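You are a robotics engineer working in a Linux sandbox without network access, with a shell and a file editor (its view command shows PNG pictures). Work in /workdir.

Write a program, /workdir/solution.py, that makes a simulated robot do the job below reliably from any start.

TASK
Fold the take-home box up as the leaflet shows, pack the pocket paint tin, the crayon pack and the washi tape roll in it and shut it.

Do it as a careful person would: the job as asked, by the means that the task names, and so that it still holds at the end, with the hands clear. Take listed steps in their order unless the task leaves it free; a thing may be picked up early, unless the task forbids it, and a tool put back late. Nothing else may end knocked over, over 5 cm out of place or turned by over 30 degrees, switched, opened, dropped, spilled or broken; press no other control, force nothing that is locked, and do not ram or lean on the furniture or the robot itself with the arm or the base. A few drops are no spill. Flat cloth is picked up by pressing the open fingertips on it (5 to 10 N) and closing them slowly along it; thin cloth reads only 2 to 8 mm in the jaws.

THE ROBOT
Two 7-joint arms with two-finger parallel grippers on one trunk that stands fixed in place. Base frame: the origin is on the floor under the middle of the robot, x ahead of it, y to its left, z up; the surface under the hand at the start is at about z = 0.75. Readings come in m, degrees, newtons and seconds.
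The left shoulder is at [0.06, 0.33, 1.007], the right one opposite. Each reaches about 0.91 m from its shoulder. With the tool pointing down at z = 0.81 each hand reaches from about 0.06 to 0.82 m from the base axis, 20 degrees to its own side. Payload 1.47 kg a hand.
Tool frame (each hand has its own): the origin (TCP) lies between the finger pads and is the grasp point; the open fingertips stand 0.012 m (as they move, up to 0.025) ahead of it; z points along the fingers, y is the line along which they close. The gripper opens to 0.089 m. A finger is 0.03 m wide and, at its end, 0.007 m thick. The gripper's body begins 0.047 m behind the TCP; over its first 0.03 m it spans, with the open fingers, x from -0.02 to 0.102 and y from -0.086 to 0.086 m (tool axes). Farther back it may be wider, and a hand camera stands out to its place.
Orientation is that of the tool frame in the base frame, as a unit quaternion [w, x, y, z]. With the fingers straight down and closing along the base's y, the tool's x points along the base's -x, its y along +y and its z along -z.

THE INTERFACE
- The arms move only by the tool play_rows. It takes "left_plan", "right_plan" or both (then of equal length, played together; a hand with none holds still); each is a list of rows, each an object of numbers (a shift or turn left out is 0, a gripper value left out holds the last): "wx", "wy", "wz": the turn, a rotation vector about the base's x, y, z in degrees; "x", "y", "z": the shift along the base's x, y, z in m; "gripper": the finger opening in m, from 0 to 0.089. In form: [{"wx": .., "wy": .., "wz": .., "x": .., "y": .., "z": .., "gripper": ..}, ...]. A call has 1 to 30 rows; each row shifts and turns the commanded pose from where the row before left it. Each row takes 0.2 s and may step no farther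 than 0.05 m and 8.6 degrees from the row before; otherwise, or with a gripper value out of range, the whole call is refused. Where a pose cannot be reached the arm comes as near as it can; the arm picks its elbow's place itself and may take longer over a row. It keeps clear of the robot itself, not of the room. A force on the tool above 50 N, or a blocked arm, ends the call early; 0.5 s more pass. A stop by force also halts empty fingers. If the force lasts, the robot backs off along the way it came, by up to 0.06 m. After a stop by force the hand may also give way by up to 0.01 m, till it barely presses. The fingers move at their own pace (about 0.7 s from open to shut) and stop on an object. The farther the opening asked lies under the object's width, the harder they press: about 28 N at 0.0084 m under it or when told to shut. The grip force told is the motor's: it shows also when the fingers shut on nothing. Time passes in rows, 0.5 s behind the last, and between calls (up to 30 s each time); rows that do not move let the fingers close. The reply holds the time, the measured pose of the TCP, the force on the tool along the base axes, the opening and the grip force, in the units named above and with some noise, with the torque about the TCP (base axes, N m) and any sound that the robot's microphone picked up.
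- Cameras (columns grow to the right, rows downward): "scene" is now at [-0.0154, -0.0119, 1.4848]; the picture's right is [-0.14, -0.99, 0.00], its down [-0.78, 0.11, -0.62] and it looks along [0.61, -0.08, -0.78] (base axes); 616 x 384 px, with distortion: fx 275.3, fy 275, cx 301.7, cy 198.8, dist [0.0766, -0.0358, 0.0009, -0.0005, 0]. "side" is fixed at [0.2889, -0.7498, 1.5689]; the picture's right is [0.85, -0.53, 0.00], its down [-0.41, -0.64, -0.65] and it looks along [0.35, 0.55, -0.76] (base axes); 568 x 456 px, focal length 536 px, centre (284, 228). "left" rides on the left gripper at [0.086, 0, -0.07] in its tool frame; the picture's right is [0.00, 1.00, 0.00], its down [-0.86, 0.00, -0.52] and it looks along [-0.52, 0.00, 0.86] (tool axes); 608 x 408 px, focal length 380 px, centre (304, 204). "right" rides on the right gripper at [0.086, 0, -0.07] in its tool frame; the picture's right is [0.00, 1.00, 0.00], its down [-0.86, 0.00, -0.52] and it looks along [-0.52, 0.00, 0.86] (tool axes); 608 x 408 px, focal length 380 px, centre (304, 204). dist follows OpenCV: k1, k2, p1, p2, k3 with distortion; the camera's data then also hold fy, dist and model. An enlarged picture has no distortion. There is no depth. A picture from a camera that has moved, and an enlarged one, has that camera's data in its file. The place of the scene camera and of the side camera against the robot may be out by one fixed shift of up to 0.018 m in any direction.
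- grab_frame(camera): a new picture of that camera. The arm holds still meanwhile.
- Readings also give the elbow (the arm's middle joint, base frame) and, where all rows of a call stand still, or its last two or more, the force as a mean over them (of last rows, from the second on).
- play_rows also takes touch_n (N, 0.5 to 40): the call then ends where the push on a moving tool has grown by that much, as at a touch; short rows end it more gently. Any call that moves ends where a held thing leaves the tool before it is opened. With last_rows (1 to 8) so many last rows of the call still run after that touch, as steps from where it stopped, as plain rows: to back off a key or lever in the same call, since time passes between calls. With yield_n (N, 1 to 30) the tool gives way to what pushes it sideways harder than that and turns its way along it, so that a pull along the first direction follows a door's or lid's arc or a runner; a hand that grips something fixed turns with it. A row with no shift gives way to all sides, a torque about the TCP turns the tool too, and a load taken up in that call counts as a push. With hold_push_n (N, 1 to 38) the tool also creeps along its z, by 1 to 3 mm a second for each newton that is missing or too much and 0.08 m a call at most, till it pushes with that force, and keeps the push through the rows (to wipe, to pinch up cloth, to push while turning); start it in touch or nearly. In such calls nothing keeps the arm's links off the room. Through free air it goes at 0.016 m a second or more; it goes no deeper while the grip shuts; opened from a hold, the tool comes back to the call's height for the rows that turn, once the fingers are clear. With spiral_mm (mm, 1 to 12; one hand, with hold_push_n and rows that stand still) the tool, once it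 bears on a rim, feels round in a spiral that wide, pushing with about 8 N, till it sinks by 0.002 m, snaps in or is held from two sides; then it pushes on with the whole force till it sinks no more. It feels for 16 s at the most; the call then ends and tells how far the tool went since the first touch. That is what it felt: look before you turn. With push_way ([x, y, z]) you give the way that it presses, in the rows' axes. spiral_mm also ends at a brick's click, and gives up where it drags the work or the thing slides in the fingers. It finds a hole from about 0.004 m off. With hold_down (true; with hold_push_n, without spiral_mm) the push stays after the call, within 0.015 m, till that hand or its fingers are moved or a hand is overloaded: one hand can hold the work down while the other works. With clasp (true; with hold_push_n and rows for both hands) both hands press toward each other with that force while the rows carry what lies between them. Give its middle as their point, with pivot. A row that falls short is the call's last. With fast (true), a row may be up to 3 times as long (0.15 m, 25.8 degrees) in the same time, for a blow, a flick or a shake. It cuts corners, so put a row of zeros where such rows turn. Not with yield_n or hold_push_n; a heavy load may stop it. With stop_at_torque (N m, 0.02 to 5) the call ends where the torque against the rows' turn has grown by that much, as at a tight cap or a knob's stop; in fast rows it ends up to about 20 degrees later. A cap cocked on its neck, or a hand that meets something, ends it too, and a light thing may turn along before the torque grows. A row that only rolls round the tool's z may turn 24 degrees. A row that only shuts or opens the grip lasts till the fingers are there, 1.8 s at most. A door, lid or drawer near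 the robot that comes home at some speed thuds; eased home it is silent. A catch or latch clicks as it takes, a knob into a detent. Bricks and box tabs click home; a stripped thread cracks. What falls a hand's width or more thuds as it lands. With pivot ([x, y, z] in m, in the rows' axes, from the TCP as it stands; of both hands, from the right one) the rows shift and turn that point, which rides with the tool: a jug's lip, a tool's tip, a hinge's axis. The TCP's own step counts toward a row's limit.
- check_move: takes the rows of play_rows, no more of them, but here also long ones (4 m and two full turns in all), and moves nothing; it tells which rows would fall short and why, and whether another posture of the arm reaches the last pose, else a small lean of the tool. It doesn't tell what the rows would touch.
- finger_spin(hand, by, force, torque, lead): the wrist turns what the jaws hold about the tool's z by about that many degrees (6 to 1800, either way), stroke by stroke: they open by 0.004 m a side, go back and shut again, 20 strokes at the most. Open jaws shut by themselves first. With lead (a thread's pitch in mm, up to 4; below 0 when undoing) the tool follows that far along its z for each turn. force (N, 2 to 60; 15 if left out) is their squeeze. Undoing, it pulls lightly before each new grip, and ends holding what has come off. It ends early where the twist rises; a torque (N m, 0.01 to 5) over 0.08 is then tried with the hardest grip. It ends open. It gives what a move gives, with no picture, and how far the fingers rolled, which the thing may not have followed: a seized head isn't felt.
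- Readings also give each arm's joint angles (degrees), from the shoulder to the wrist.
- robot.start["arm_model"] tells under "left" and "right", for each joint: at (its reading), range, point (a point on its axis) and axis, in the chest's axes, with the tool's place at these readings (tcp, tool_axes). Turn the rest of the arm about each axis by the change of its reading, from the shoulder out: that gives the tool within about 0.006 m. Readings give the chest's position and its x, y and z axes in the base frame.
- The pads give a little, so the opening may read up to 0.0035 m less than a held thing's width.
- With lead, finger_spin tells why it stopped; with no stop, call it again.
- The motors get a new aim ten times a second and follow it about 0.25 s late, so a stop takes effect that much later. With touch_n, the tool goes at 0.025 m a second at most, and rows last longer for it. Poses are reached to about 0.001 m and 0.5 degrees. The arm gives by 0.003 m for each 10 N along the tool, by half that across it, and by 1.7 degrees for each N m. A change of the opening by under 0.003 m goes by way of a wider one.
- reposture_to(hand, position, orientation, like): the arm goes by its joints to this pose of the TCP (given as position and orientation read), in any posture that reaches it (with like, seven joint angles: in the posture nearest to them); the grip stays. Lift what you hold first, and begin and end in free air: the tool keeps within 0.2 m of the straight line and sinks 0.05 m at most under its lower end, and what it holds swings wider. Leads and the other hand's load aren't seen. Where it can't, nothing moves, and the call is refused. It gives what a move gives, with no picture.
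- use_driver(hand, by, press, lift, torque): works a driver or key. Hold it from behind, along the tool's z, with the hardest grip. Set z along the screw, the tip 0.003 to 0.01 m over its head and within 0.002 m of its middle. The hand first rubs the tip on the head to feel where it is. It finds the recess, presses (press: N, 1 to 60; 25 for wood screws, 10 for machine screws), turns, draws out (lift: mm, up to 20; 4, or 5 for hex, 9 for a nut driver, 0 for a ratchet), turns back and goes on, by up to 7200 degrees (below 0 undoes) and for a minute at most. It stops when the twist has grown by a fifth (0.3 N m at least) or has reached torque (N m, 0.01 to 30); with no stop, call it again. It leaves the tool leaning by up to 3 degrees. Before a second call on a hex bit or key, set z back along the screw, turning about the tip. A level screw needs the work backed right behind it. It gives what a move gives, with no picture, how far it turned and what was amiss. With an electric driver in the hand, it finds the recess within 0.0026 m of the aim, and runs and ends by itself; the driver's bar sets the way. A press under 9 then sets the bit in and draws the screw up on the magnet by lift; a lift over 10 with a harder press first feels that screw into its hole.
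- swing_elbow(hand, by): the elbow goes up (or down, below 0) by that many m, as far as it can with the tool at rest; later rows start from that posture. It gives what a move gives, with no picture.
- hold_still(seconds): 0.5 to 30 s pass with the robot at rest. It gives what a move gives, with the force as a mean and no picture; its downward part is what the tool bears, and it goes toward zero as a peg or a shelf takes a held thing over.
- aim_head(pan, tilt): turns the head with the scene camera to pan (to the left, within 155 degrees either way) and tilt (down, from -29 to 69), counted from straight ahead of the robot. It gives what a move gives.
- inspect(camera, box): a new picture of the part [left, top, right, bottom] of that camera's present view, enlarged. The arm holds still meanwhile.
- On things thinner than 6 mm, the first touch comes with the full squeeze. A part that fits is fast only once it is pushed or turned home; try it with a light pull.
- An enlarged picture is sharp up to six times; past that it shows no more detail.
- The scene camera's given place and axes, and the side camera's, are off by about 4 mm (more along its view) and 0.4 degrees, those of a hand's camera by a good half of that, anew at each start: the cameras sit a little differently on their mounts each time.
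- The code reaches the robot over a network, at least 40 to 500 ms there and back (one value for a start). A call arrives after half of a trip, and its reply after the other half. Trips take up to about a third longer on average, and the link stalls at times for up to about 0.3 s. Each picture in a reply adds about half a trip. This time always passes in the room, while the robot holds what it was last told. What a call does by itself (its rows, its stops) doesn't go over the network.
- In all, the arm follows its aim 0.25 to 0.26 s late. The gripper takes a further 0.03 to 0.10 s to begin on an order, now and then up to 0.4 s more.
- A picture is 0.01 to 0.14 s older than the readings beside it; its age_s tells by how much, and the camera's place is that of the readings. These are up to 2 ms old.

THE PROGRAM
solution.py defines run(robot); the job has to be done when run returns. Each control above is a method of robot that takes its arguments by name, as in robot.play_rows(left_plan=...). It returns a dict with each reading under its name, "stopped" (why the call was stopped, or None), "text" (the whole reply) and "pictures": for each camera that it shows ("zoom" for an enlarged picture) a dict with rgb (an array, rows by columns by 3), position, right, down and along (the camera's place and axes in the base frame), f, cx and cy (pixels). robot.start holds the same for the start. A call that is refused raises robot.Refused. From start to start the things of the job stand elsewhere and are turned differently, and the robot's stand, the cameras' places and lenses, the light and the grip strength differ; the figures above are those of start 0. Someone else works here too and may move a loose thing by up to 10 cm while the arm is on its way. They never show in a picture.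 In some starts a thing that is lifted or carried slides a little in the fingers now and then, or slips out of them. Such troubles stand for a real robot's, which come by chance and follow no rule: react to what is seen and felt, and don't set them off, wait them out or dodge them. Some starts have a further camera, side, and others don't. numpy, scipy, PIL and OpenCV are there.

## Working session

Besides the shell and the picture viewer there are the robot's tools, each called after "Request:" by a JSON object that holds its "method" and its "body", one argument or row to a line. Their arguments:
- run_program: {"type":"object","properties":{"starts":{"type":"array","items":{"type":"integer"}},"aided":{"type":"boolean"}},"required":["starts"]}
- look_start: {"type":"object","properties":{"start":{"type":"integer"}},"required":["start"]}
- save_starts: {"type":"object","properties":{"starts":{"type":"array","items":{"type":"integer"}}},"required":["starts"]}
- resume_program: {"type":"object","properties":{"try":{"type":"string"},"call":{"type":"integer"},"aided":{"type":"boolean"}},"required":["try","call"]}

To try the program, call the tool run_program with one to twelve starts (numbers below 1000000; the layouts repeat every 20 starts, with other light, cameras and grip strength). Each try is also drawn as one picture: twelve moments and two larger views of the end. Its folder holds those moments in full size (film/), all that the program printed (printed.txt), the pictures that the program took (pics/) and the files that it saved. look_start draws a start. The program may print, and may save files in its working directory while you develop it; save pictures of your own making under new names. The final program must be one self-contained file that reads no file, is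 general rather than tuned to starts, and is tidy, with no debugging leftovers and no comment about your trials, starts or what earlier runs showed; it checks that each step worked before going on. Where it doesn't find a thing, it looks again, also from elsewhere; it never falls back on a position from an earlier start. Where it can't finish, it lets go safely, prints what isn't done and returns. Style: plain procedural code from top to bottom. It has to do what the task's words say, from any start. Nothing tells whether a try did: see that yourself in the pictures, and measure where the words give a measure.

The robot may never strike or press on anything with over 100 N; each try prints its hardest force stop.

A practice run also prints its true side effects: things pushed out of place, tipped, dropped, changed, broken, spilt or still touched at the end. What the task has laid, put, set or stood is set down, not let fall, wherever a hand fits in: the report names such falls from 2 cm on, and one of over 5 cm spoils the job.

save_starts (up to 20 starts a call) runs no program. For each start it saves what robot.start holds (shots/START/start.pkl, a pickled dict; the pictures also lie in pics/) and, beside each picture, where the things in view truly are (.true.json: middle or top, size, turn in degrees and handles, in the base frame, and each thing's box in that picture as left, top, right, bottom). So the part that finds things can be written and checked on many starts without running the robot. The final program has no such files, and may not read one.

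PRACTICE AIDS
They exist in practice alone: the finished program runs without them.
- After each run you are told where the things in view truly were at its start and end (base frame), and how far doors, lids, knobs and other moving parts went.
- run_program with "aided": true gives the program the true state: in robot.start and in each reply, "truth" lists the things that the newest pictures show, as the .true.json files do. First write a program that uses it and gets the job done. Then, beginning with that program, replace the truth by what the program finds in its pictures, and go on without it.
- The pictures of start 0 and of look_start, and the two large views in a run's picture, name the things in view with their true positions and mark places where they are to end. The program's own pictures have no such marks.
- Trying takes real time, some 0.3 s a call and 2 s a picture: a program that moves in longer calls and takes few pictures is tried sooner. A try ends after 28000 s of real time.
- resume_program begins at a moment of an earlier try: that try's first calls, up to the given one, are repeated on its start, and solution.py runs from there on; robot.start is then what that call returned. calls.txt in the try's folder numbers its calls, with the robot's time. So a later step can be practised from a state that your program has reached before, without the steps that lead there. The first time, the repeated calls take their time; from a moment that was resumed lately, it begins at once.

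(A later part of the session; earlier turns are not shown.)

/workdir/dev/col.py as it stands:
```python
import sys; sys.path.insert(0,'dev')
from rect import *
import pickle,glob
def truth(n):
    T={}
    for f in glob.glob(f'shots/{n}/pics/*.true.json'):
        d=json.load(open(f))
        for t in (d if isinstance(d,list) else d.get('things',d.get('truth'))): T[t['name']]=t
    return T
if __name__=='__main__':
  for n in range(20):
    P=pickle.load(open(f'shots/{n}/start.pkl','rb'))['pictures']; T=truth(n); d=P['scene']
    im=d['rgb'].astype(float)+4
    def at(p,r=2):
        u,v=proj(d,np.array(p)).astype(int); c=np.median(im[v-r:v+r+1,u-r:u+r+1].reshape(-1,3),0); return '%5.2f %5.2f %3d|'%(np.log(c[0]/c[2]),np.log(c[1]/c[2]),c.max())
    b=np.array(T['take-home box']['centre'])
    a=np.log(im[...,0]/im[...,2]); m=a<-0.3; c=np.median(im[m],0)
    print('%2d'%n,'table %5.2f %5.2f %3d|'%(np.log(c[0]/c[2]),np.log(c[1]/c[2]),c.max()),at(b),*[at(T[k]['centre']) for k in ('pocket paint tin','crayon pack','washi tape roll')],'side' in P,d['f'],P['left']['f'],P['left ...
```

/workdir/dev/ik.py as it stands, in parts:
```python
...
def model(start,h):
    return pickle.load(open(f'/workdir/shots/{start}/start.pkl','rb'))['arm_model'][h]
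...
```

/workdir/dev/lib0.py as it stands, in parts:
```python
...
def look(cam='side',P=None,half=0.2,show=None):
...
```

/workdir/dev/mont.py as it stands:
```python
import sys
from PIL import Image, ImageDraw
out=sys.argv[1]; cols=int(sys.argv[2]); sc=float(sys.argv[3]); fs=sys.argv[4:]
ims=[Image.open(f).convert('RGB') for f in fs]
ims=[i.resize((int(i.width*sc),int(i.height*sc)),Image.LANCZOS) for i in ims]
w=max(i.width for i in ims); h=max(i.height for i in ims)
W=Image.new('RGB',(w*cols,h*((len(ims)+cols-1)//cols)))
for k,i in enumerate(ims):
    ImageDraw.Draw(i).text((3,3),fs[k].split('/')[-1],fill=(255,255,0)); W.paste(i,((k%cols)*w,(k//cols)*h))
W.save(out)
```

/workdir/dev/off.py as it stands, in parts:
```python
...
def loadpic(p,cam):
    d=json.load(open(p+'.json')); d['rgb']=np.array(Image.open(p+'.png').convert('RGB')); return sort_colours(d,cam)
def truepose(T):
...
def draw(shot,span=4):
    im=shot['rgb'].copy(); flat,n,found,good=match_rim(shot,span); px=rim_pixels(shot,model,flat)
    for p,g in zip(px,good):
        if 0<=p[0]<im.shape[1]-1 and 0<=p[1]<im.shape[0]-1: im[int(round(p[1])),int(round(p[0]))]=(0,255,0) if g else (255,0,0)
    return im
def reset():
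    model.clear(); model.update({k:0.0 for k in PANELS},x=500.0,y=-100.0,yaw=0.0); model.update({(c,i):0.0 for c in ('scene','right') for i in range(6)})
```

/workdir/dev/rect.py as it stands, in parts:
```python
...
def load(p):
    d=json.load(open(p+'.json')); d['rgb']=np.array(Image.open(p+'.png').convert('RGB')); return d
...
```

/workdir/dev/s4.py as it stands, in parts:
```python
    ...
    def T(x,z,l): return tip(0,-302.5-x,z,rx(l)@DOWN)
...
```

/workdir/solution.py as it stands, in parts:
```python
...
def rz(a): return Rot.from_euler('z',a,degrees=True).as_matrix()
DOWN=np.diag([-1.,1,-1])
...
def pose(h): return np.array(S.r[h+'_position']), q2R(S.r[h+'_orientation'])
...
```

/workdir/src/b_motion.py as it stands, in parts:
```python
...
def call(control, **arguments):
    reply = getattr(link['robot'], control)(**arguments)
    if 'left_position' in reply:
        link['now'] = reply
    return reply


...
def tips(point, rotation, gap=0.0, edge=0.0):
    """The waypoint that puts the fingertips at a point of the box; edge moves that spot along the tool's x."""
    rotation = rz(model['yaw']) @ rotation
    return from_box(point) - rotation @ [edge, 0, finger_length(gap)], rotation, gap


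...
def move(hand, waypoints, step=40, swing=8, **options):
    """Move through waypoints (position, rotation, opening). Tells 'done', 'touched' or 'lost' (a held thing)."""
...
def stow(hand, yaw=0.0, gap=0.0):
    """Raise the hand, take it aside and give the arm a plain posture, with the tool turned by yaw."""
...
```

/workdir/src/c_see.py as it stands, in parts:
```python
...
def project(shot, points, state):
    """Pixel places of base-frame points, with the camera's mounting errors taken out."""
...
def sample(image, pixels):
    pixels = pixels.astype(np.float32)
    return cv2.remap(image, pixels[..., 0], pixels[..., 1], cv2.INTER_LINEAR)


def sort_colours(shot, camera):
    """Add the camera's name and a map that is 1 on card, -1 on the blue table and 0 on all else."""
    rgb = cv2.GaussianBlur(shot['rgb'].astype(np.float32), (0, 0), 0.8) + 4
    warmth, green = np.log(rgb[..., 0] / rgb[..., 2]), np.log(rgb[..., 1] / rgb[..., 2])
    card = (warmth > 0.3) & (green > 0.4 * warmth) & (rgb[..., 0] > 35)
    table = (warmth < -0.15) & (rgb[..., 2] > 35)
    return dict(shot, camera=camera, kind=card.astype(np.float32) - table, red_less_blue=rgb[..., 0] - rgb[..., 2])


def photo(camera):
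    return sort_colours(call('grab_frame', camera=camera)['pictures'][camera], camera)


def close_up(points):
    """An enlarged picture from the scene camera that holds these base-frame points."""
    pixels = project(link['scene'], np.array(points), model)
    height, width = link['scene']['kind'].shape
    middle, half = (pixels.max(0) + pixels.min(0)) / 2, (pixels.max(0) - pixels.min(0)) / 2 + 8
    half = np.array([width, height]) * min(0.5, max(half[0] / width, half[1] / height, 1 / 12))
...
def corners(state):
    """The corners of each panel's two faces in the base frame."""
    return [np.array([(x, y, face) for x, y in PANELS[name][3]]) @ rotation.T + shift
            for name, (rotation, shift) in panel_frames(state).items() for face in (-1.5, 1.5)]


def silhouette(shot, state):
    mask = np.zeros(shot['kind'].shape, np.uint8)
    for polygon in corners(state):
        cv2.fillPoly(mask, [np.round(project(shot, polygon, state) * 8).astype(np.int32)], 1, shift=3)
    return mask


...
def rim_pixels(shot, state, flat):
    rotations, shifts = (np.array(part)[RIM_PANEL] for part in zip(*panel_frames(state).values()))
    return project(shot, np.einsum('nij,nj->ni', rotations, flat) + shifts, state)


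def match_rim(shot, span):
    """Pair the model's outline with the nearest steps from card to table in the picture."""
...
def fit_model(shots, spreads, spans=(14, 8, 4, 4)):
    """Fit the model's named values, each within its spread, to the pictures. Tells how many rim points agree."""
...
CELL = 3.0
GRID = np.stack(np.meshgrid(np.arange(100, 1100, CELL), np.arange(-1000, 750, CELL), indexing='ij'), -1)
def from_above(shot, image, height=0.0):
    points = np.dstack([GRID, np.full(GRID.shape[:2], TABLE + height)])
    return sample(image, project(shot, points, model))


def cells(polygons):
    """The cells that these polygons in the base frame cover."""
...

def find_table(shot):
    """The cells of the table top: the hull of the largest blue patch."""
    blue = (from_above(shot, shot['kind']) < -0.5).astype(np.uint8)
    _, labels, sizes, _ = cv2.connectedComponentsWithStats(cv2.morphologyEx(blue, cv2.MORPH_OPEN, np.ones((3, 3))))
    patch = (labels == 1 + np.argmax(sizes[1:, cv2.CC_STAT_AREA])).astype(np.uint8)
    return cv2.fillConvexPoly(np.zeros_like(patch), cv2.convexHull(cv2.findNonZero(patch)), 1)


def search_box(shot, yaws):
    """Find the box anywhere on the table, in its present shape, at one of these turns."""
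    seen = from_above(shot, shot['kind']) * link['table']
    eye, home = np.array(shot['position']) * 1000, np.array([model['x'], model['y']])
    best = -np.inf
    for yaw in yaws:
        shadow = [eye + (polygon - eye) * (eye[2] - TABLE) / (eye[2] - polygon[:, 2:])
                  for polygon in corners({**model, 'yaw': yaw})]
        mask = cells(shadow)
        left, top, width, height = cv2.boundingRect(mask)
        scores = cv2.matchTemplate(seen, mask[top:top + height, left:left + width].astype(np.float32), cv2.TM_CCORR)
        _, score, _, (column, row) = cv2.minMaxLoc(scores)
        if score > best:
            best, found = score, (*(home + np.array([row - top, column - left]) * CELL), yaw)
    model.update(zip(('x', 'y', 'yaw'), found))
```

```bash
cd /workdir; cat > src/d_survey.py <<'EOF'
def find_blank():
    """Find the flat blank, and learn the cameras' mounting errors from views of it all round."""
    for hand in aim:
        stow(hand)
    for pan, tilt in ((-8, 55), (-20, 50), (8, 50)):
        call('aim_head', pan=pan, tilt=tilt)
        link['scene'] = photo('scene')
        link['table'] = find_table(link['scene'])
        search_box(link['scene'], range(-60, 61, 3))
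        if fit_model([link['scene']], {'x': 30, 'y': 30, 'yaw': 5}, (4, 4, 3)) > 100:
            break
    else:
        raise RuntimeError('the blank was not found')
    shots = [close_up(np.vstack(corners(model)))]
    for yaw in (0, -90, -180):
        move('right', [tips((-20, -30, 200), rz(yaw - model['yaw']) @ DOWN, 89)])
        call('hold_still', seconds=0.5)
        shots.append(photo('right'))
    fit_model(shots[1:], {'x': 30, 'y': 30, 'yaw': 2}, (50, 30, 16, 10))
    fit_model(shots[:1], {('scene', i): 15 for i in range(3)}, (30, 16, 8))
    spreads = {'x': 10, 'y': 10, 'yaw': 1}
    spreads.update({('right', i): 2.0 if i < 3 else 0.25 for i in range(6)})
    spreads.update({('scene', i): 15.0 if i < 3 else 0.4 for i in range(6)})
    print(fit_model(shots, spreads, (10, 6, 4, 3)))
    stow('right')


EOF
cat > src/z_run.py <<'EOF'
def run(robot):
    link.update(robot=robot, now=robot.start)
    aim.update({hand: pose(hand) for hand in SHOULDER})
    model.update({name: 0.0 for name in PANELS}, x=500.0, y=-100.0, yaw=0.0)
    model.update({(camera, i): 0.0 for camera in ('scene', 'right') for i in range(6)})
    find_blank()
    print({k: round(v,2) for k,v in model.items() if v}, link['now']['left_joint angles'], link['now']['right_joint angles'])
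    close_up([(x,y,750) for x in (250,820) for y in (-120,400)])
    photo('scene')
EOF
cat src/*.py > solution.py
```

```text
(no output)
```

Request:
{"method": "run_program", "body": {
  "starts": [20,21,26,31]
}}

```text
start 20: the program ran to its end; ended at 32 s after 23 calls; force stops 0; side effects: none; picture: runs/052_start20/film.png
truly, at the start (base frame, m): take-home box middle [0.626, -0.22, 0.751], turned -179.0 degrees; pocket paint tin middle [0.51, 0.098, 0.759], turned 156.0 degrees; take-home box inside top [0.626, -0.221, 0.753], turned -179.0 degrees; crayon pack middle [0.786, 0.158, 0.759], turned -171.0 degrees; washi tape roll middle [0.634, 0.047, 0.759], turned -111.0 degrees; take-home box right side middle [0.518, -0.222, 0.751], turned to -0.0 degrees (shut 90.0, open 0.0); take-home box right back ear middle [0.52, -0.334, 0.751], turned to 0.0 degrees (shut 90.0, open 0.0); take-home box right front ear middle [0.516, -0.109, 0.751], turned to -0.0 degrees (shut 90.0, open 0.0); take-home box inner wall middle [0.622, -0.047, 0.751], turned to -0.0 degrees (shut 90.0, open 0.0); take-home box wall top middle [0.623, -0.076, 0.751], turned to -0.0 degrees (shut 90.0, open 0.0); take-home box front wall middle [0.624, -0.106, 0.751], turned to -0.0 degrees (shut 90.0, open 0.0); take-home box back wall middle [0.628, -0.333, 0.751], turned to -0.0 degrees (shut 90.0, open 0.0); take-home box right lid wing middle [0.533, -0.446, 0.751], turned to 0.0 degrees (shut 90.0, open 0.0); take-home box lid middle [0.631, -0.441, 0.751], turned to 0.0 degrees (shut 90.0, open 0.0); take-home box left front ear middle [0.732, -0.105, 0.751], turned to -0.0 degrees (shut 90.0, open 0.0)
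truly, at the end (base frame, m): take-home box middle [0.626, -0.22, 0.751], turned -179.0 degrees; pocket paint tin middle [0.51, 0.098, 0.759], turned 156.0 degrees; take-home box inside top [0.626, -0.221, 0.753], turned -179.0 degrees; crayon pack middle [0.786, 0.158, 0.759], turned -171.0 degrees; washi tape roll middle [0.634, 0.047, 0.759], turned -111.0 degrees; take-home box right lid wing middle [0.533, -0.446, 0.751], turned to 0.0 degrees (shut 90.0, open 0.0); take-home box right back ear middle [0.52, -0.334, 0.751], turned to 0.0 degrees (shut 90.0, open 0.0); take-home box lid flap middle [0.633, -0.544, 0.751], turned to 0.0 degrees (shut 90.0, open 0.0); take-home box lid middle [0.631, -0.441, 0.751], turned to 0.0 degrees (shut 90.0, open 0.0); take-home box right side middle [0.518, -0.222, 0.751], turned to -0.0 degrees (shut 90.0, open 0.0); take-home box back wall middle [0.628, -0.333, 0.751], turned to -0.0 degrees (shut 90.0, open 0.0)
truly, parts that move: take-home box right side turns from 90 (shut) to 0 (open) degrees: -0 at the start, -0 to -0 on the way, -0 at the end; take-home box right back ear turns from 90 (shut) to 0 (open) degrees: 0 at the start, 0 to 0 on the way, 0 at the end; take-home box right front ear turns from 90 (shut) to 0 (open) degrees: -0 at the start, -0 to -0 on the way, -0 at the end; take-home box inner wall turns from 90 (shut) to 0 (open) degrees: -0 at the start, -0 to -0 on the way, -0 at the end; take-home box wall top turns from 90 (shut) to 0 (open) degrees: -0 at the start, -0 to -0 on the way, -0 at the end; take-home box front wall turns from 90 (shut) to 0 (open) degrees: -0 at the start, -0 to -0 on the way, -0 at the end; take-home box back wall turns from 90 (shut) to 0 (open) degrees: -0 at the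 start, -0 to -0 on the way, -0 at the end; take-home box right lid wing turns from 90 (shut) to 0 (open) degrees: 0 at the start, 0 to 0 on the way, 0 at the end
737
{'x': np.float64(627.0), 'y': np.float64(-220.22), 'yaw': np.float64(1.07), ('scene', 0): np.float64(20.58), ('scene', 1): np.float64(4.25), ('scene', 2): np.float64(-8.95), ('scene', 3): np.float64(0.3), ('scene', 4): np.float64(-0.39), ('scene', 5): np.float64(-0.01), ('right', 0): np.float64(0.79), ('right', 1): np.float64(-1.62), ('right', 2): np.float64(0.28), ('right', 3): np.float64(0.23), ('right', 4): np.float64(0.02), ('right', 5): np.float64(0.13)} [25.8, -47.1, -31.7, 136.8, -22.6, 86.0, -175.3] [37.3, -53.7, -45.5, 130.9, -35.1, 92.4, -175.4]

start 21: the program ran to its end; ended at 36 s after 23 calls; force stops 0; side effects: none; picture: runs/052_start21/film.png
truly, at the start (base frame, m): take-home box middle [0.473, -0.179, 0.751], turned 141.0 degrees; pocket paint tin middle [0.453, 0.156, 0.759], turned -111.0 degrees; take-home box inside top [0.472, -0.18, 0.753], turned 141.0 degrees; crayon pack middle [0.603, 0.113, 0.759], turned -110.0 degrees; washi tape roll middle [0.384, 0.069, 0.759], turned -89.0 degrees; take-home box back wall middle [0.402, -0.267, 0.751], turned to -0.0 degrees (shut 90.0, open 0.0); take-home box left back ear middle [0.486, -0.334, 0.751], turned to 0.0 degrees (shut 90.0, open 0.0); take-home box left side middle [0.557, -0.247, 0.751], turned to -0.0 degrees (shut 90.0, open 0.0); take-home box right back ear middle [0.318, -0.199, 0.751], turned to 0.0 degrees (shut 90.0, open 0.0); take-home box right side middle [0.389, -0.111, 0.751], turned to -0.0 degrees (shut 90.0, open 0.0); take-home box lid middle [0.334, -0.351, 0.751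], turned to -0.0 degrees (shut 90.0, open 0.0); take-home box left lid wing middle [0.408, -0.415, 0.751], turned to 0.0 degrees (shut 90.0, open 0.0); take-home box front wall middle [0.544, -0.091, 0.751], turned to -0.0 degrees (shut 90.0, open 0.0); take-home box left front ear middle [0.627, -0.159, 0.751], turned to -0.0 degrees (shut 90.0, open 0.0); take-home box wall top middle [0.563, -0.068, 0.751], turned to -0.0 degrees (shut 90.0, open 0.0); take-home box right lid wing middle [0.256, -0.293, 0.751], turned to 0.0 degrees (shut 90.0, open 0.0)
truly, at the end (base frame, m): take-home box middle [0.473, -0.179, 0.751], turned 141.0 degrees; pocket paint tin middle [0.453, 0.156, 0.759], turned -111.0 degrees; take-home box inside top [0.472, -0.18, 0.753], turned 141.0 degrees; crayon pack middle [0.603, 0.113, 0.759], turned -110.0 degrees; washi tape roll middle [0.384, 0.069, 0.759], turned -89.0 degrees; take-home box lid flap middle [0.269, -0.432, 0.751], turned to -0.0 degrees (shut 90.0, open 0.0); take-home box left lid wing middle [0.408, -0.415, 0.751], turned to 0.0 degrees (shut 90.0, open 0.0); take-home box lid middle [0.334, -0.351, 0.751], turned to -0.0 degrees (shut 90.0, open 0.0); take-home box right lid wing middle [0.256, -0.293, 0.751], turned to 0.0 degrees (shut 90.0, open 0.0); take-home box left back ear middle [0.486, -0.334, 0.751], turned to 0.0 degrees (shut 90.0, open 0.0); take-home box back wall middle [0.402, -0.267, 0.751], turned to -0.0 degrees (shut 90.0, open 0.0); take-home box right back ear middle [0.318, -0.199, 0.751], turned to 0.0 degrees (shut 90.0, open 0.0); take-home box left side middle [0.557, -0.247, 0.751], turned to -0.0 degrees (shut 90.0, open 0.0)
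truly, parts that move: take-home box back wall turns from 90 (shut) to 0 (open) degrees: -0 at the start, -0 to -0 on the way, -0 at the end; take-home box left back ear turns from 90 (shut) to 0 (open) degrees: 0 at the start, 0 to 0 on the way, 0 at the end; take-home box left side turns from 90 (shut) to 0 (open) degrees: -0 at the start, -0 to -0 on the way, -0 at the end; take-home box right back ear turns from 90 (shut) to 0 (open) degrees: 0 at the start, 0 to 0 on the way, 0 at the end; take-home box right side turns from 90 (shut) to 0 (open) degrees: -0 at the start, -0 to -0 on the way, -0 at the end; take-home box lid turns from 90 (shut) to 0 (open) degrees: -0 at the start, -0 to -0 on the way, -0 at the end; take-home box left lid wing turns from 90 (shut) to 0 (open) degrees: 0 at the start, 0 to 0 on the way, 0 at the end; take-home box front wall turns from 90 (shut) to 0 (open) degrees: -0 at the start, -0 to -0 on the way, -0 at the end
553
{'x': np.float64(472.93), 'y': np.float64(-180.21), 'yaw': np.float64(-38.88), ('scene', 0): np.float64(7.39), ('scene', 1): np.float64(10.78), ('scene', 2): np.float64(-3.41), ('scene', 3): np.float64(0.04), ('scene', 4): np.float64(-0.03), ('scene', 5): np.float64(-0.26), ('right', 0): np.float64(-0.56), ('right', 1): np.float64(0.62), ('right', 2): np.float64(1.45), ('right', 3): np.float64(0.25), ('right', 4): np.float64(-0.03), ('right', 5): np.float64(0.08)} [25.9, -47.1, -31.7, 136.8, -22.7, 86.0, -175.2] [37.8, -54.2, -45.8, 130.9, -35.3, 92.6, -175.1]

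start 26: the program ran to its end; ended at 39 s after 23 calls; force stops 0; side effects: none; picture: runs/052_start26/film.png
truly, at the start (base frame, m): take-home box middle [0.329, -0.009, 0.751], turned 177.0 degrees; pocket paint tin middle [0.358, 0.286, 0.759], turned -119.0 degrees; take-home box inside top [0.329, -0.011, 0.753], turned 177.0 degrees; crayon pack middle [0.534, 0.259, 0.759], turned -67.0 degrees; washi tape roll middle [0.545, 0.153, 0.759], turned 142.0 degrees; take-home box left side middle [0.437, -0.015, 0.751], turned to -0.0 degrees (shut 90.0, open 0.0); take-home box left back ear middle [0.43, -0.128, 0.751], turned to 0.0 degrees (shut 90.0, open 0.0); take-home box back wall middle [0.322, -0.122, 0.751], turned to -0.0 degrees (shut 90.0, open 0.0); take-home box inner wall middle [0.339, 0.163, 0.751], turned to -0.0 degrees (shut 90.0, open 0.0); take-home box wall top middle [0.337, 0.134, 0.751], turned to -0.0 degrees (shut 90.0, open 0.0); take-home box left front ear middle [0.443, 0.097, 0.751], turned to -0.0 degrees (shut 90.0, open 0.0); take-home box front wall middle [0.336, 0.104, 0.751], turned to -0.0 degrees (shut 90.0, open 0.0); take-home box right side middle [0.221, -0.002, 0.751], turned to -0.0 degrees (shut 90.0, open 0.0); take-home box right back ear middle [0.214, -0.115, 0.751], turned to 0.0 degrees (shut 90.0, open 0.0); take-home box left lid wing middle [0.413, -0.239, 0.751], turned to 0.0 degrees (shut 90.0, open 0.0); take-home box lid middle [0.316, -0.23, 0.751], turned to 0.0 degrees (shut 90.0, open 0.0)
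truly, at the end (base frame, m): take-home box middle [0.329, -0.009, 0.751], turned 177.0 degrees; pocket paint tin middle [0.358, 0.286, 0.759], turned -119.0 degrees; take-home box inside top [0.329, -0.011, 0.753], turned 177.0 degrees; crayon pack middle [0.534, 0.259, 0.759], turned -67.0 degrees; washi tape roll middle [0.545, 0.153, 0.759], turned 142.0 degrees; take-home box lid flap middle [0.309, -0.333, 0.751], turned to 0.0 degrees (shut 90.0, open 0.0); take-home box inner wall middle [0.339, 0.163, 0.751], turned to -0.0 degrees (shut 90.0, open 0.0); take-home box lid middle [0.316, -0.23, 0.751], turned to 0.0 degrees (shut 90.0, open 0.0); take-home box left lid wing middle [0.413, -0.239, 0.751], turned to 0.0 degrees (shut 90.0, open 0.0); take-home box right lid wing middle [0.218, -0.227, 0.751], turned to 0.0 degrees (shut 90.0, open 0.0); take-home box wall top middle [0.337, 0.134, 0.751], turned to -0.0 degrees (shut 90.0, open 0.0); take-home box front wall middle [0.336, 0.104, 0.751], turned to -0.0 degrees (shut 90.0, open 0.0); folded painting t-shirt middle [0.589, 0.675, 0.781], turned -89.0 degrees; take-home box right front ear middle [0.228, 0.11, 0.751], turned to -0.0 degrees (shut 90.0, open 0.0)
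truly, parts that move: take-home box left side turns from 90 (shut) to 0 (open) degrees: -0 at the start, -0 to -0 on the way, -0 at the end; take-home box left back ear turns from 90 (shut) to 0 (open) degrees: 0 at the start, 0 to 0 on the way, 0 at the end; take-home box back wall turns from 90 (shut) to 0 (open) degrees: -0 at the start, -0 to -0 on the way, -0 at the end; take-home box inner wall turns from 90 (shut) to 0 (open) degrees: -0 at the start, -0 to -0 on the way, -0 at the end; take-home box wall top turns from 90 (shut) to 0 (open) degrees: -0 at the start, -0 to -0 on the way, -0 at the end; take-home box left front ear turns from 90 (shut) to 0 (open) degrees: -0 at the start, -0 to -0 on the way, -0 at the end; take-home box front wall turns from 90 (shut) to 0 (open) degrees: -0 at the start, -0 to -0 on the way, -0 at the end; take-home box right side turns from 90 (shut) to 0 (open) degrees: -0 at the start, -0 to -0 on the way, -0 at the end
498
{'x': np.float64(328.48), 'y': np.float64(-9.87), 'yaw': np.float64(-3.31), ('scene', 0): np.float64(12.13), ('scene', 1): np.float64(15.08), ('scene', 2): np.float64(-0.33), ('scene', 3): np.float64(0.16), ('scene', 4): np.float64(-0.21), ('scene', 5): np.float64(-0.34), ('right', 0): np.float64(-0.76), ('right', 1): np.float64(2.09), ('right', 2): np.float64(0.19), ('right', 3): np.float64(-0.01), ('right', 4): np.float64(-0.11), ('right', 5): np.float64(0.1)} [25.9, -47.1, -31.6, 136.8, -22.7, 86.0, -175.2] [37.3, -53.7, -45.6, 130.9, -35.0, 92.3, -175.3]

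start 31: the program ran to its end; ended at 35 s after 23 calls; force stops 0; side effects: none; picture: runs/052_start31/film.png
truly, at the start (base frame, m): take-home box middle [0.43, -0.298, 0.751], turned -169.0 degrees; pocket paint tin middle [0.39, 0.173, 0.759], turned -114.0 degrees; take-home box inside top [0.431, -0.299, 0.753], turned -169.0 degrees; crayon pack middle [0.566, -0.051, 0.759], turned 10.0 degrees; washi tape roll middle [0.297, -0.018, 0.759], turned 42.0 degrees; take-home box back wall middle [0.451, -0.409, 0.751], turned to -0.0 degrees (shut 90.0, open 0.0); take-home box left back ear middle [0.557, -0.388, 0.751], turned to 0.0 degrees (shut 90.0, open 0.0); take-home box lid middle [0.472, -0.515, 0.751], turned to 0.0 degrees (shut 90.0, open 0.0); take-home box right back ear middle [0.345, -0.428, 0.751], turned to 0.0 degrees (shut 90.0, open 0.0); take-home box left side middle [0.537, -0.278, 0.751], turned to -0.0 degrees (shut 90.0, open 0.0); take-home box left lid wing middle [0.568, -0.5, 0.751], turned to 0.0 degrees (shut 90.0, open 0.0); take-home box right side middle [0.324, -0.318, 0.751], turned to -0.0 degrees (shut 90.0, open 0.0); take-home box right lid wing middle [0.376, -0.537, 0.751], turned to 0.0 degrees (shut 90.0, open 0.0); box leaflet middle [0.752, -0.374, 0.883], turned -89.0 degrees; take-home box front wall middle [0.409, -0.186, 0.751], turned to -0.0 degrees (shut 90.0, open 0.0); take-home box inner wall middle [0.398, -0.128, 0.751], turned to -0.0 degrees (shut 90.0, open 0.0)
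truly, at the end (base frame, m): take-home box middle [0.43, -0.298, 0.751], turned -169.0 degrees; pocket paint tin middle [0.39, 0.173, 0.759], turned -114.0 degrees; take-home box inside top [0.431, -0.299, 0.753], turned -169.0 degrees; crayon pack middle [0.566, -0.051, 0.759], turned 10.0 degrees; washi tape roll middle [0.297, -0.018, 0.759], turned 42.0 degrees; take-home box right lid wing middle [0.376, -0.537, 0.751], turned to 0.0 degrees (shut 90.0, open 0.0); take-home box right back ear middle [0.345, -0.428, 0.751], turned to 0.0 degrees (shut 90.0, open 0.0); take-home box lid middle [0.472, -0.515, 0.751], turned to 0.0 degrees (shut 90.0, open 0.0); take-home box back wall middle [0.451, -0.409, 0.751], turned to -0.0 degrees (shut 90.0, open 0.0); take-home box right side middle [0.324, -0.318, 0.751], turned to -0.0 degrees (shut 90.0, open 0.0); take-home box lid flap middle [0.491, -0.617, 0.751], turned to 0.0 degrees (shut 90.0, open 0.0); take-home box left lid wing middle [0.568, -0.5, 0.751], turned to 0.0 degrees (shut 90.0, open 0.0); take-home box left back ear middle [0.557, -0.388, 0.751], turned to 0.0 degrees (shut 90.0, open 0.0); folded painting t-shirt middle [0.639, 0.525, 0.781], turned -89.0 degrees; take-home box right front ear middle [0.303, -0.207, 0.751], turned to -0.0 degrees (shut 90.0, open 0.0); take-home box left side middle [0.537, -0.278, 0.751], turned to -0.0 degrees (shut 90.0, open 0.0)
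truly, parts that move: take-home box back wall turns from 90 (shut) to 0 (open) degrees: -0 at the start, -0 to -0 on the way, -0 at the end; take-home box left back ear turns from 90 (shut) to 0 (open) degrees: 0 at the start, 0 to 0 on the way, 0 at the end; take-home box lid turns from 90 (shut) to 0 (open) degrees: 0 at the start, 0 to 0 on the way, 0 at the end; take-home box right back ear turns from 90 (shut) to 0 (open) degrees: 0 at the start, 0 to 0 on the way, 0 at the end; take-home box left side turns from 90 (shut) to 0 (open) degrees: -0 at the start, -0 to -0 on the way, -0 at the end; take-home box left lid wing turns from 90 (shut) to 0 (open) degrees: 0 at the start, 0 to 0 on the way, 0 at the end; take-home box right side turns from 90 (shut) to 0 (open) degrees: -0 at the start, -0 to -0 on the way, -0 at the end; take-home box right lid wing turns from 90 (shut) to 0 (open) degrees: 0 at the start, 0 to 0 on the way, 0 at the end
504
{'x': np.float64(429.67), 'y': np.float64(-297.12), 'yaw': np.float64(10.65), ('scene', 0): np.float64(-11.38), ('scene', 1): np.float64(-4.95), ('scene', 2): np.float64(-8.32), ('scene', 3): np.float64(0.07), ('scene', 4): np.float64(-0.17), ('scene', 5): np.float64(-0.07), ('right', 0): np.float64(-0.75), ('right', 1): np.float64(-1.43), ('right', 2): np.float64(-1.99), ('right', 3): np.float64(0.19), ('right', 4): np.float64(-0.12), ('right', 5): np.float64(0.03)} [26.0, -47.1, -31.8, 136.7, -22.7, 86.1, -175.3] [37.4, -53.8, -45.4, 131.0, -35.1, 92.3, -175.3]
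```

```bash
cd /workdir; ls runs/052_start20/pics; python dev/mont.py pics/m.png 2 1.0 $(for s in 20 21 26 31; do ls runs/052_start$s/pics/*zoom.png | tail -1; done) $(ls runs/052_start20/pics/*scene.png | tail -1) $(ls runs/052_start26/pics/*scene.png | tail -1); cat > dev/o2.py <<'EOF'
exec(open('dev/off.py').read())
ims=[]
for n in (20,21,26,31):
    d=f'runs/052_start{n}/pics/'; fs=sorted(f[:-4] for f in glob.glob(d+'*.png') if not f.endswith('000_right.png'))
    sc=[f for f in fs if 'scene' in f and '000' not in f][0]; zm=[f for f in fs if 'zoom' in f][0]; hs=[f for f in fs if 'right' in f][-3:]
    reset(); sh=loadpic(sc,'scene'); link['table']=find_table(sh); search_box(sh,range(-60,61,3)); fit_model([sh],dict(x=30,y=30,yaw=5),(4,4,3))
    shots=[loadpic(zm,'scene')]+[loadpic(h,'right') for h in hs]
    fit_model(shots[1:], {'x': 30, 'y': 30, 'yaw': 2}, (50, 30, 16, 10))
    fit_model(shots[:1], {('scene', i): 15 for i in range(3)}, (30, 16, 8))
    spreads = {'x': 10, 'y': 10, 'yaw': 1}
    spreads.update({('right', i): 2.0 if i < 3 else 0.25 for i in range(6)})
    spreads.update({('scene', i): 15.0 if i < 3 else 0.4 for i in range(6)})
    k=fit_model(shots, spreads, (10, 6, 4, 3)); tp=truepose(truth(n%20))
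    print(n,k,np.array([model[k] for k in('x','y','yaw')])-tp,[f[-14:] for f in hs])
    if n==20:
        Image.fromarray(np.vstack([np.hstack([cv2.resize(draw(s),(616,408)) for s in shots[i:i+2]]) for i in (0,2)])).save('pics/fit.png')
    # residual per edge in mm
    import collections
    if n==20: res=collections.defaultdict(list)
    for s in shots[1:]:
        flat,nm,found,good=match_rim(s,5); px=rim_pixels(s,model,flat); sc=((rim_pixels(s,model,flat+RIM_OUT)-px)*nm).sum(1)
        for i in np.where(good)[0]: res[(list(PANELS)[RIM_PANEL[i]],tuple(RIM_OUT[i,:2].round(1)))].append(((found[i]-px[i])@nm[i])/sc[i])
for k,v in sorted(res.items()):
    if len(v)>10: print(k[0],[float(x) for x in k[1]],len(v),'%.1f'%np.median(v),end=' | ')
EOF
python dev/o2.py
```

```text
000_left.json
000_left.png
000_right.json
000_right.png
000_scene.json
000_scene.png
000_side.json
000_side.png
009_scene.json
009_scene.png
010_zoom.json
010_zoom.png
013_right.json
013_right.png
017_right.json
017_right.png
021_right.json
021_right.png
026_zoom.json
026_zoom.png
027_scene.json
027_scene.png
20 737 [ 0.95 -0.59 -0.15] ['pics/013_right', 'pics/017_right', 'pics/021_right']
21 553 [-0.05 -1.12  0.08] ['pics/014_right', 'pics/018_right', 'pics/022_right']
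26 498 [-0.43 -1.03  0.11] ['pics/014_right', 'pics/018_right', 'pics/022_right']
31 504 [-0.81  0.55 -0.18] ['pics/014_right', 'pics/018_right', 'pics/022_right']
far back ear [-0.0, -1.0] 61 0.4 | far back ear [0.9, -0.4] 36 -0.2 | far back ear [1.0, 0.0] 56 -0.3 | far front ear [0.0, 1.0] 35 0.4 | far front ear [0.9, 0.4] 20 -0.0 | far front ear [1.0, -0.0] 35 -0.2 | far side [1.0, -0.0] 213 -0.1 | far wing [0.4, -0.9] 44 0.2 | far wing [0.7, 0.7] 18 0.8 | far wing [0.8, 0.5] 51 1.3 | far wing [1.0, 0.0] 98 0.1 | flap [-1.0, -0.2] 24 -0.1 | flap [-0.0, -1.0] 70 0.0 | flap [1.0, -0.2] 33 0.2 | inner wall [-1.0, 0.1] 50 -0.1 | inner wall [0.0, 1.0] 92 -0.1 | inner wall [1.0, 0.1] 34 0.1 | near back ear [-1.0, -0.0] 14 -0.3 | near back ear [0.0, -1.0] 21 0.2 | near front ear [-1.0, 0.0] 26 -0.2 | near front ear [-0.9, 0.4] 16 -0.0 | near front ear [-0.0, 1.0] 28 0.5 | near side [-1.0, 0.0] 121 -0.0 | near wing [-1.0, -0.0] 46 0.0 | near wing [-0.8, 0.5] 14 1.1 | near wing [-0.4, -0.9] 22 0.1 | 
```

View /workdir/pics/m.png

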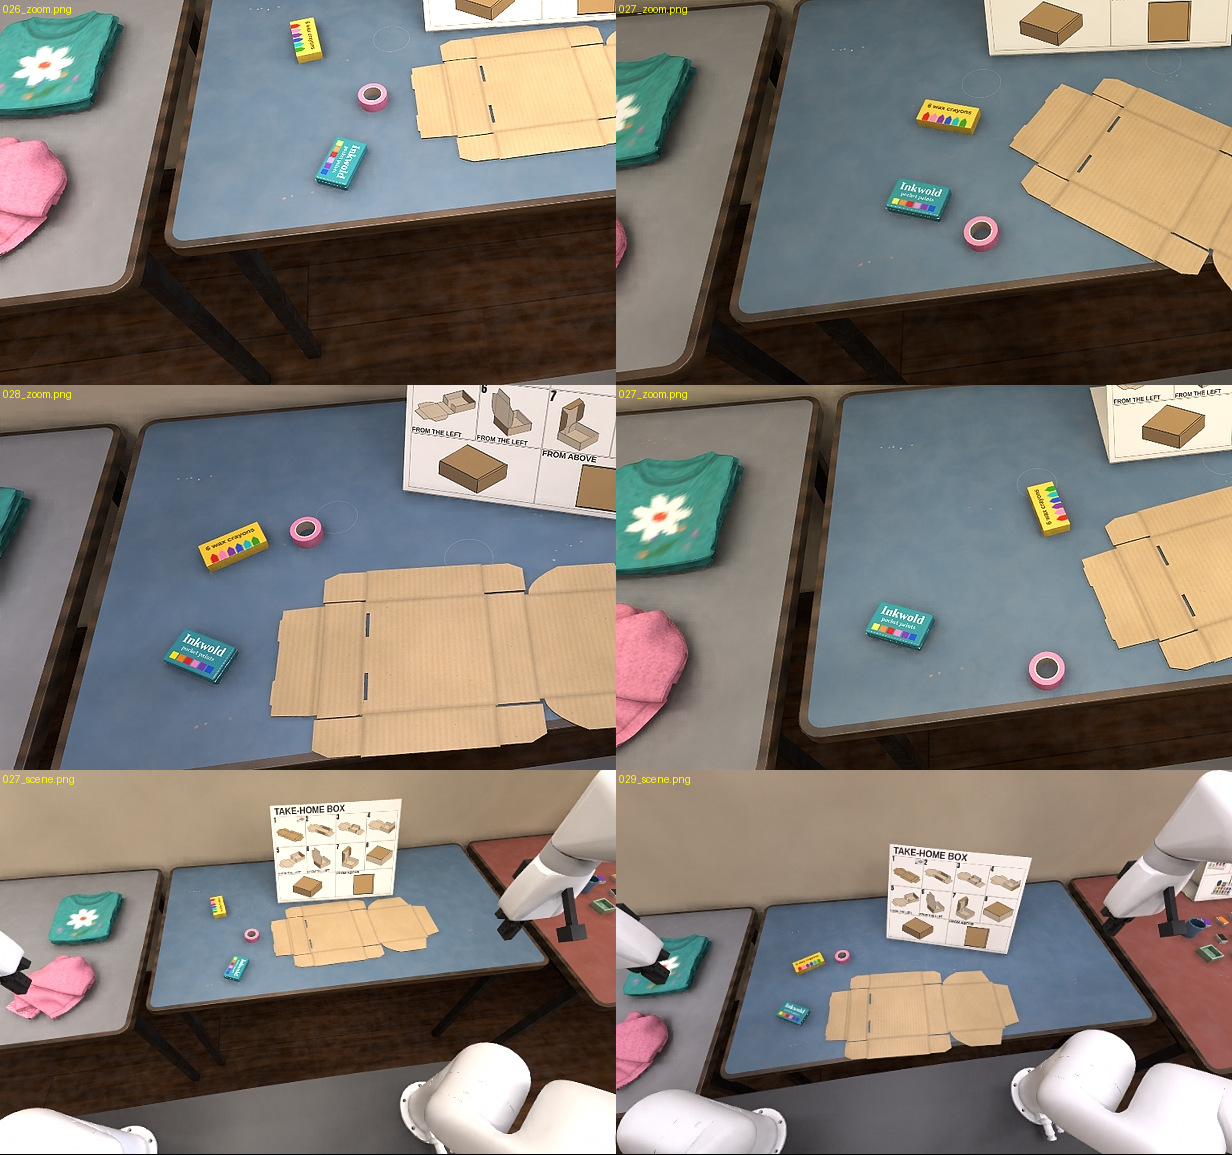

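View /workdir/pics/fit.png

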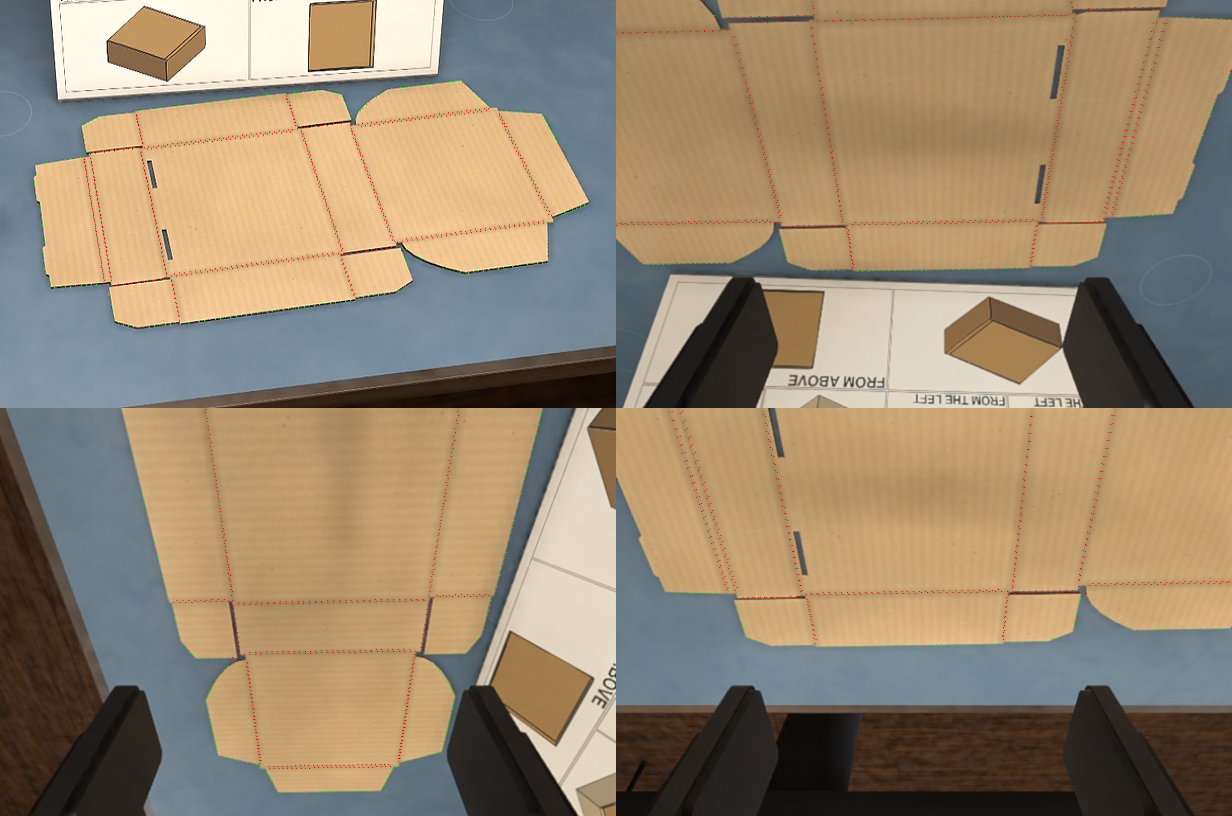

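```bash
cd /workdir; python - <<'EOF'
s=open('src/c_see.py').read()
a=s.index('def sort_colours'); b=s.index('def photo')
s=s[:a]+'''def sort_colours(shot, camera):
    """Add the camera's name, a map that is 1 on card, -1 on the blue table and 0 on all else, and a map per item."""
    rgb = cv2.GaussianBlur(shot['rgb'].astype(np.float32), (0, 0), 0.8) + 4
    warmth, green = np.log(rgb[..., 0] / rgb[..., 2]), np.log(rgb[..., 1] / rgb[..., 2])
    lit = rgb.max(2) > 35
    bluish = lit & (warmth < -0.15) & (green < 0)
    if bluish.mean() > 0.03:
        warmth, green = warmth - np.median(warmth[bluish]) - 0.42, green - np.median(green[bluish]) - 0.14
    items = {'paint tin': lit & (green - warmth > 0.5) & (green > -0.08),
             'crayon pack': lit & (green > 0.75) & (green > 0.7 * warmth),
             'tape roll': lit & (warmth - green > 0.28) & (green < 0.02)}
    card = lit & (warmth > 0.28) & (green > 0.4 * warmth)
    table = lit & (warmth < -0.18) & (green < -0.02)
    return dict(shot, camera=camera, kind=card.astype(np.float32) - table, red_less_blue=rgb[..., 0] - rgb[..., 2],
                **{name: colour.astype(np.float32) for name, colour in items.items()})


'''+s[b:]
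a=s.index('def find_table'); b=s.index('def search_box')
s=s[:a]+'''def shadow(shot, polygons):
    """The cells that these polygons hide from the camera."""
    eye = np.array(shot['position']) * 1000
    return cells([eye + (polygon - eye) * (eye[2] - TABLE) / (eye[2] - polygon[:, 2:]) for polygon in polygons])


def distance_from(mask):
    return cv2.distanceTransform((mask == 0).astype(np.uint8), cv2.DIST_L2, 5) * CELL


def at_cells(image, points):
    return sample(image, ((points[..., :2] - GRID[0, 0]) / CELL)[..., ::-1].reshape(-1, 1, 2)).reshape(points.shape[:-1])


def find_table(shot):
    """The cells of the table top: the hull of the large blue patches."""
    blue = (from_above(shot, shot['kind']) < -0.5).astype(np.uint8)
    _, labels, sizes, _ = cv2.connectedComponentsWithStats(cv2.morphologyEx(blue, cv2.MORPH_OPEN, np.ones((7, 7))))
    areas = sizes[1:, cv2.CC_STAT_AREA]
    patches = np.isin(labels, 1 + np.flatnonzero(areas > 0.15 * areas.max(initial=0))).astype(np.uint8)
    if not patches.any():
        return patches
    return cv2.fillConvexPoly(np.zeros_like(patches), cv2.convexHull(cv2.findNonZero(patches)), 1)


'''+s[b:]
s=s.replace('''    eye, home = np.array(shot['position']) * 1000, np.array([model['x'], model['y']])
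    best = -np.inf
''','''    home, best = np.array([model['x'], model['y']]), -np.inf
''').replace('''        shadow = [eye + (polygon - eye) * (eye[2] - TABLE) / (eye[2] - polygon[:, 2:])
                  for polygon in corners({**model, 'yaw': yaw})]
        mask = cells(shadow)
''','''        mask = shadow(shot, corners({**model, 'yaw': yaw}))
''')
s+='''def look(guesses=({},)):
    """Measure the box again. Each guess names crease angles; the one that matches the picture best is refined."""
    for _ in range(2):
        shot = close_up(np.vstack([polygon for guess in guesses for polygon in corners({**model, **guess})]))
        model.update(max(guesses, key=lambda guess: (silhouette(shot, {**model, **guess}) * shot['kind']).sum()))
        spreads = {name: 4.0 if abs(model[name]) > 1 else 0.1 for name in PANELS if name != 'base'}
        agreeing = fit_model([shot], {'x': 6, 'y': 6, 'yaw': 2, **spreads})
        covered = shot['kind'][silhouette(shot, model) > 0]
        if agreeing >= 30 and (covered < 0).mean() < 0.06:
            return
        search_box(photo('scene'), model['yaw'] + np.arange(-30, 31, 3))
    raise RuntimeError('the box does not look as it should')


def find_item(shot, name):
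    """The item's place and turn (x, y, yaw) in the base frame, or None if the picture does not show it whole."""
    length, width, height, _ = ITEMS[name]
    near_table = distance_from(link['table']) < 25
    coarse = ((from_above(shot, shot[name], height / 2) > 0.4) & near_table).astype(np.uint8)
    count, labels = cv2.connectedComponents(cv2.dilate(coarse, np.ones((3, 3))))
    if count < 2:
        return None
    middle = GRID[labels == 1 + np.argmax(np.bincount(labels[coarse > 0])[1:])].mean(0)
    patch = middle + np.stack(np.meshgrid(np.arange(-80, 80), np.arange(-80, 80)), -1)
    pixels = project(shot, np.dstack([patch, np.full((160, 160), TABLE + height / 2)]), model)
    fine = cv2.morphologyEx((sample(shot[name], pixels) > 0.5).astype(np.uint8), cv2.MORPH_OPEN, np.ones((2, 2)))
    count, labels = cv2.connectedComponents(cv2.dilate(fine, np.ones((5, 5))))
    if count < 2:
        return None
    hull = cv2.convexHull(patch[(labels == 1 + np.argmax(np.bincount(labels[fine > 0])[1:])) & (fine > 0)]
                          .astype(np.float32))
    (x, y), sizes, yaw = cv2.minAreaRect(hull)
    if not (length - 10 < max(sizes) < length + 30 and width - 10 < min(sizes) < width + 30):
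        return None
    return np.array([x, y, yaw if sizes[0] > sizes[1] else yaw + 90])


'''
open('src/c_see.py','w').write(s)
EOF
cat > dev/o3.py <<'EOF'
exec(open('dev/off.py').read())
N={'paint tin':'pocket paint tin','crayon pack':'crayon pack','tape roll':'washi tape roll'}
ims=[]
for n in range(20):
    P=pickle.load(open(f'shots/{n}/start.pkl','rb'))['pictures']; reset(); T=truth(n)
    sh=sort_colours(P['scene'],'scene'); link['table']=find_table(sh); model.update(zip(('x','y','yaw'),truepose(T)))
    fit_model([sh],{('scene',i):15. if i<3 else .4 for i in range(6)},(8,6,4,3,3))
    xs=GRID[link['table']>0]; out=f'{n} {xs.min(0)} {xs.max(0)}'
    for cam in ('scene','left'):
        s=sort_colours(P[cam],cam)
        for k,v in N.items():
            f=find_item(s,k)
            out+=' '+('-' if f is None else '(%.0f %.0f %.0f)'%(*(f[:2]-1000*np.array(T[v]['centre'][:2])),0 if 'tape' in k else (f[2]-T[v]['yaw']+90)%180-90))
        out+=' |'
    print(out)
    if n in (2,6,9,11,14,17):
        s=sort_colours(P['left'],'left'); im=(s['rgb']*0.5).astype(np.uint8)
        im[s['kind']>0]=(160,110,60); im[s['kind']<0]=(40,60,120)
        for k,c in zip(N,((0,255,200),(255,255,0),(255,0,255))): im[s[k]>0]=c
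        ims.append(cv2.resize(im,(456,306)))
Image.fromarray(np.vstack([np.hstack(ims[:3]),np.hstack(ims[3:])])).save('pics/m.png')
EOF
python dev/o3.py
```

```text
0 [ 433. -841.] [1063.  338.] (2 -1 -5) - - | (7 -2 -0) (7 -1 0) (6 -2 0) |
1 [ 304. -778.] [922. 383.] - (9 -1 -13) - | (2 0 -0) (2 0 -0) - |
2 [ 424. -835.] [1045.  332.] (11 4 7) (1 2 -0) - | (6 1 -1) - (4 1 0) |
3 [ 292. -877.] [910. 296.] (1 4 1) (0 4 -1) - | (-0 1 -1) (-2 -1 -0) (-4 1 0) |
4 [ 364. -811.] [994. 374.] (3 3 2) (6 5 2) - | (7 4 1) (7 1 -0) (3 2 0) |
5 [ 328. -787.] [952. 392.] (-2 9 10) (-0 1 1) - | (2 2 -0) - - |
6 [ 232. -751.] [856. 431.] (5 5 -1) (2 1 1) - | - (-0 2 -0) - |
7 [ 316. -790.] [931. 374.] (-4 4 12) (1 1 -3) - | (6 -2 -0) (5 -1 -0) (5 -2 0) |
8 [ 352. -742.] [976. 434.] (2 4 -0) (10 1 -15) - | (7 7 0) (3 4 0) - |
9 [ 346. -760.] [955. 398.] (8 -1 -12) (4 2 -4) - | (3 6 -0) (2 2 0) (2 3 0) |
10 [ 349. -802.] [982. 374.] (3 3 2) (7 -4 -14) - | (5 1 1) (4 2 0) (-5 1 0) |
11 [ 274. -895.] [895. 284.] (2 2 0) (1 3 -1) - | (17 3 24) (2 0 -0) - |
12 [ 301. -730.] [916. 434.] (2 -5 4) (8 -3 -16) - | (3 1 0) (3 3 1) - |
13 [ 379. -721.] [997. 449.] (3 2 1) (-0 4 -4) - | (6 -0 0) (3 1 -2) (3 1 0) |
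14 [ 274. -820.] [889. 353.] - (1 4 -3) - | (6 -1 1) (3 -1 -1) - |
15 [ 361. -766.] [976. 404.] (-4 2 9) (1 4 2) - | - - - |
16 [ 265. -679.] [883. 494.] (10 -4 -13) (1 3 -0) - | (4 1 -0) (1 0 -0) (4 1 0) |
17 [ 256. -838.] [862. 317.] - (-2 3 -3) - | (9 -1 -0) (3 -1 -0) - |
18 [ 205. -730.] [823. 434.] - (7 3 -11) - | (3 2 0) - - |
19 [ 406. -436.] [1030.  287.] (5 -5 -14) (1 -2 -4) - | (3 1 0) (-6 5 3) - |
```

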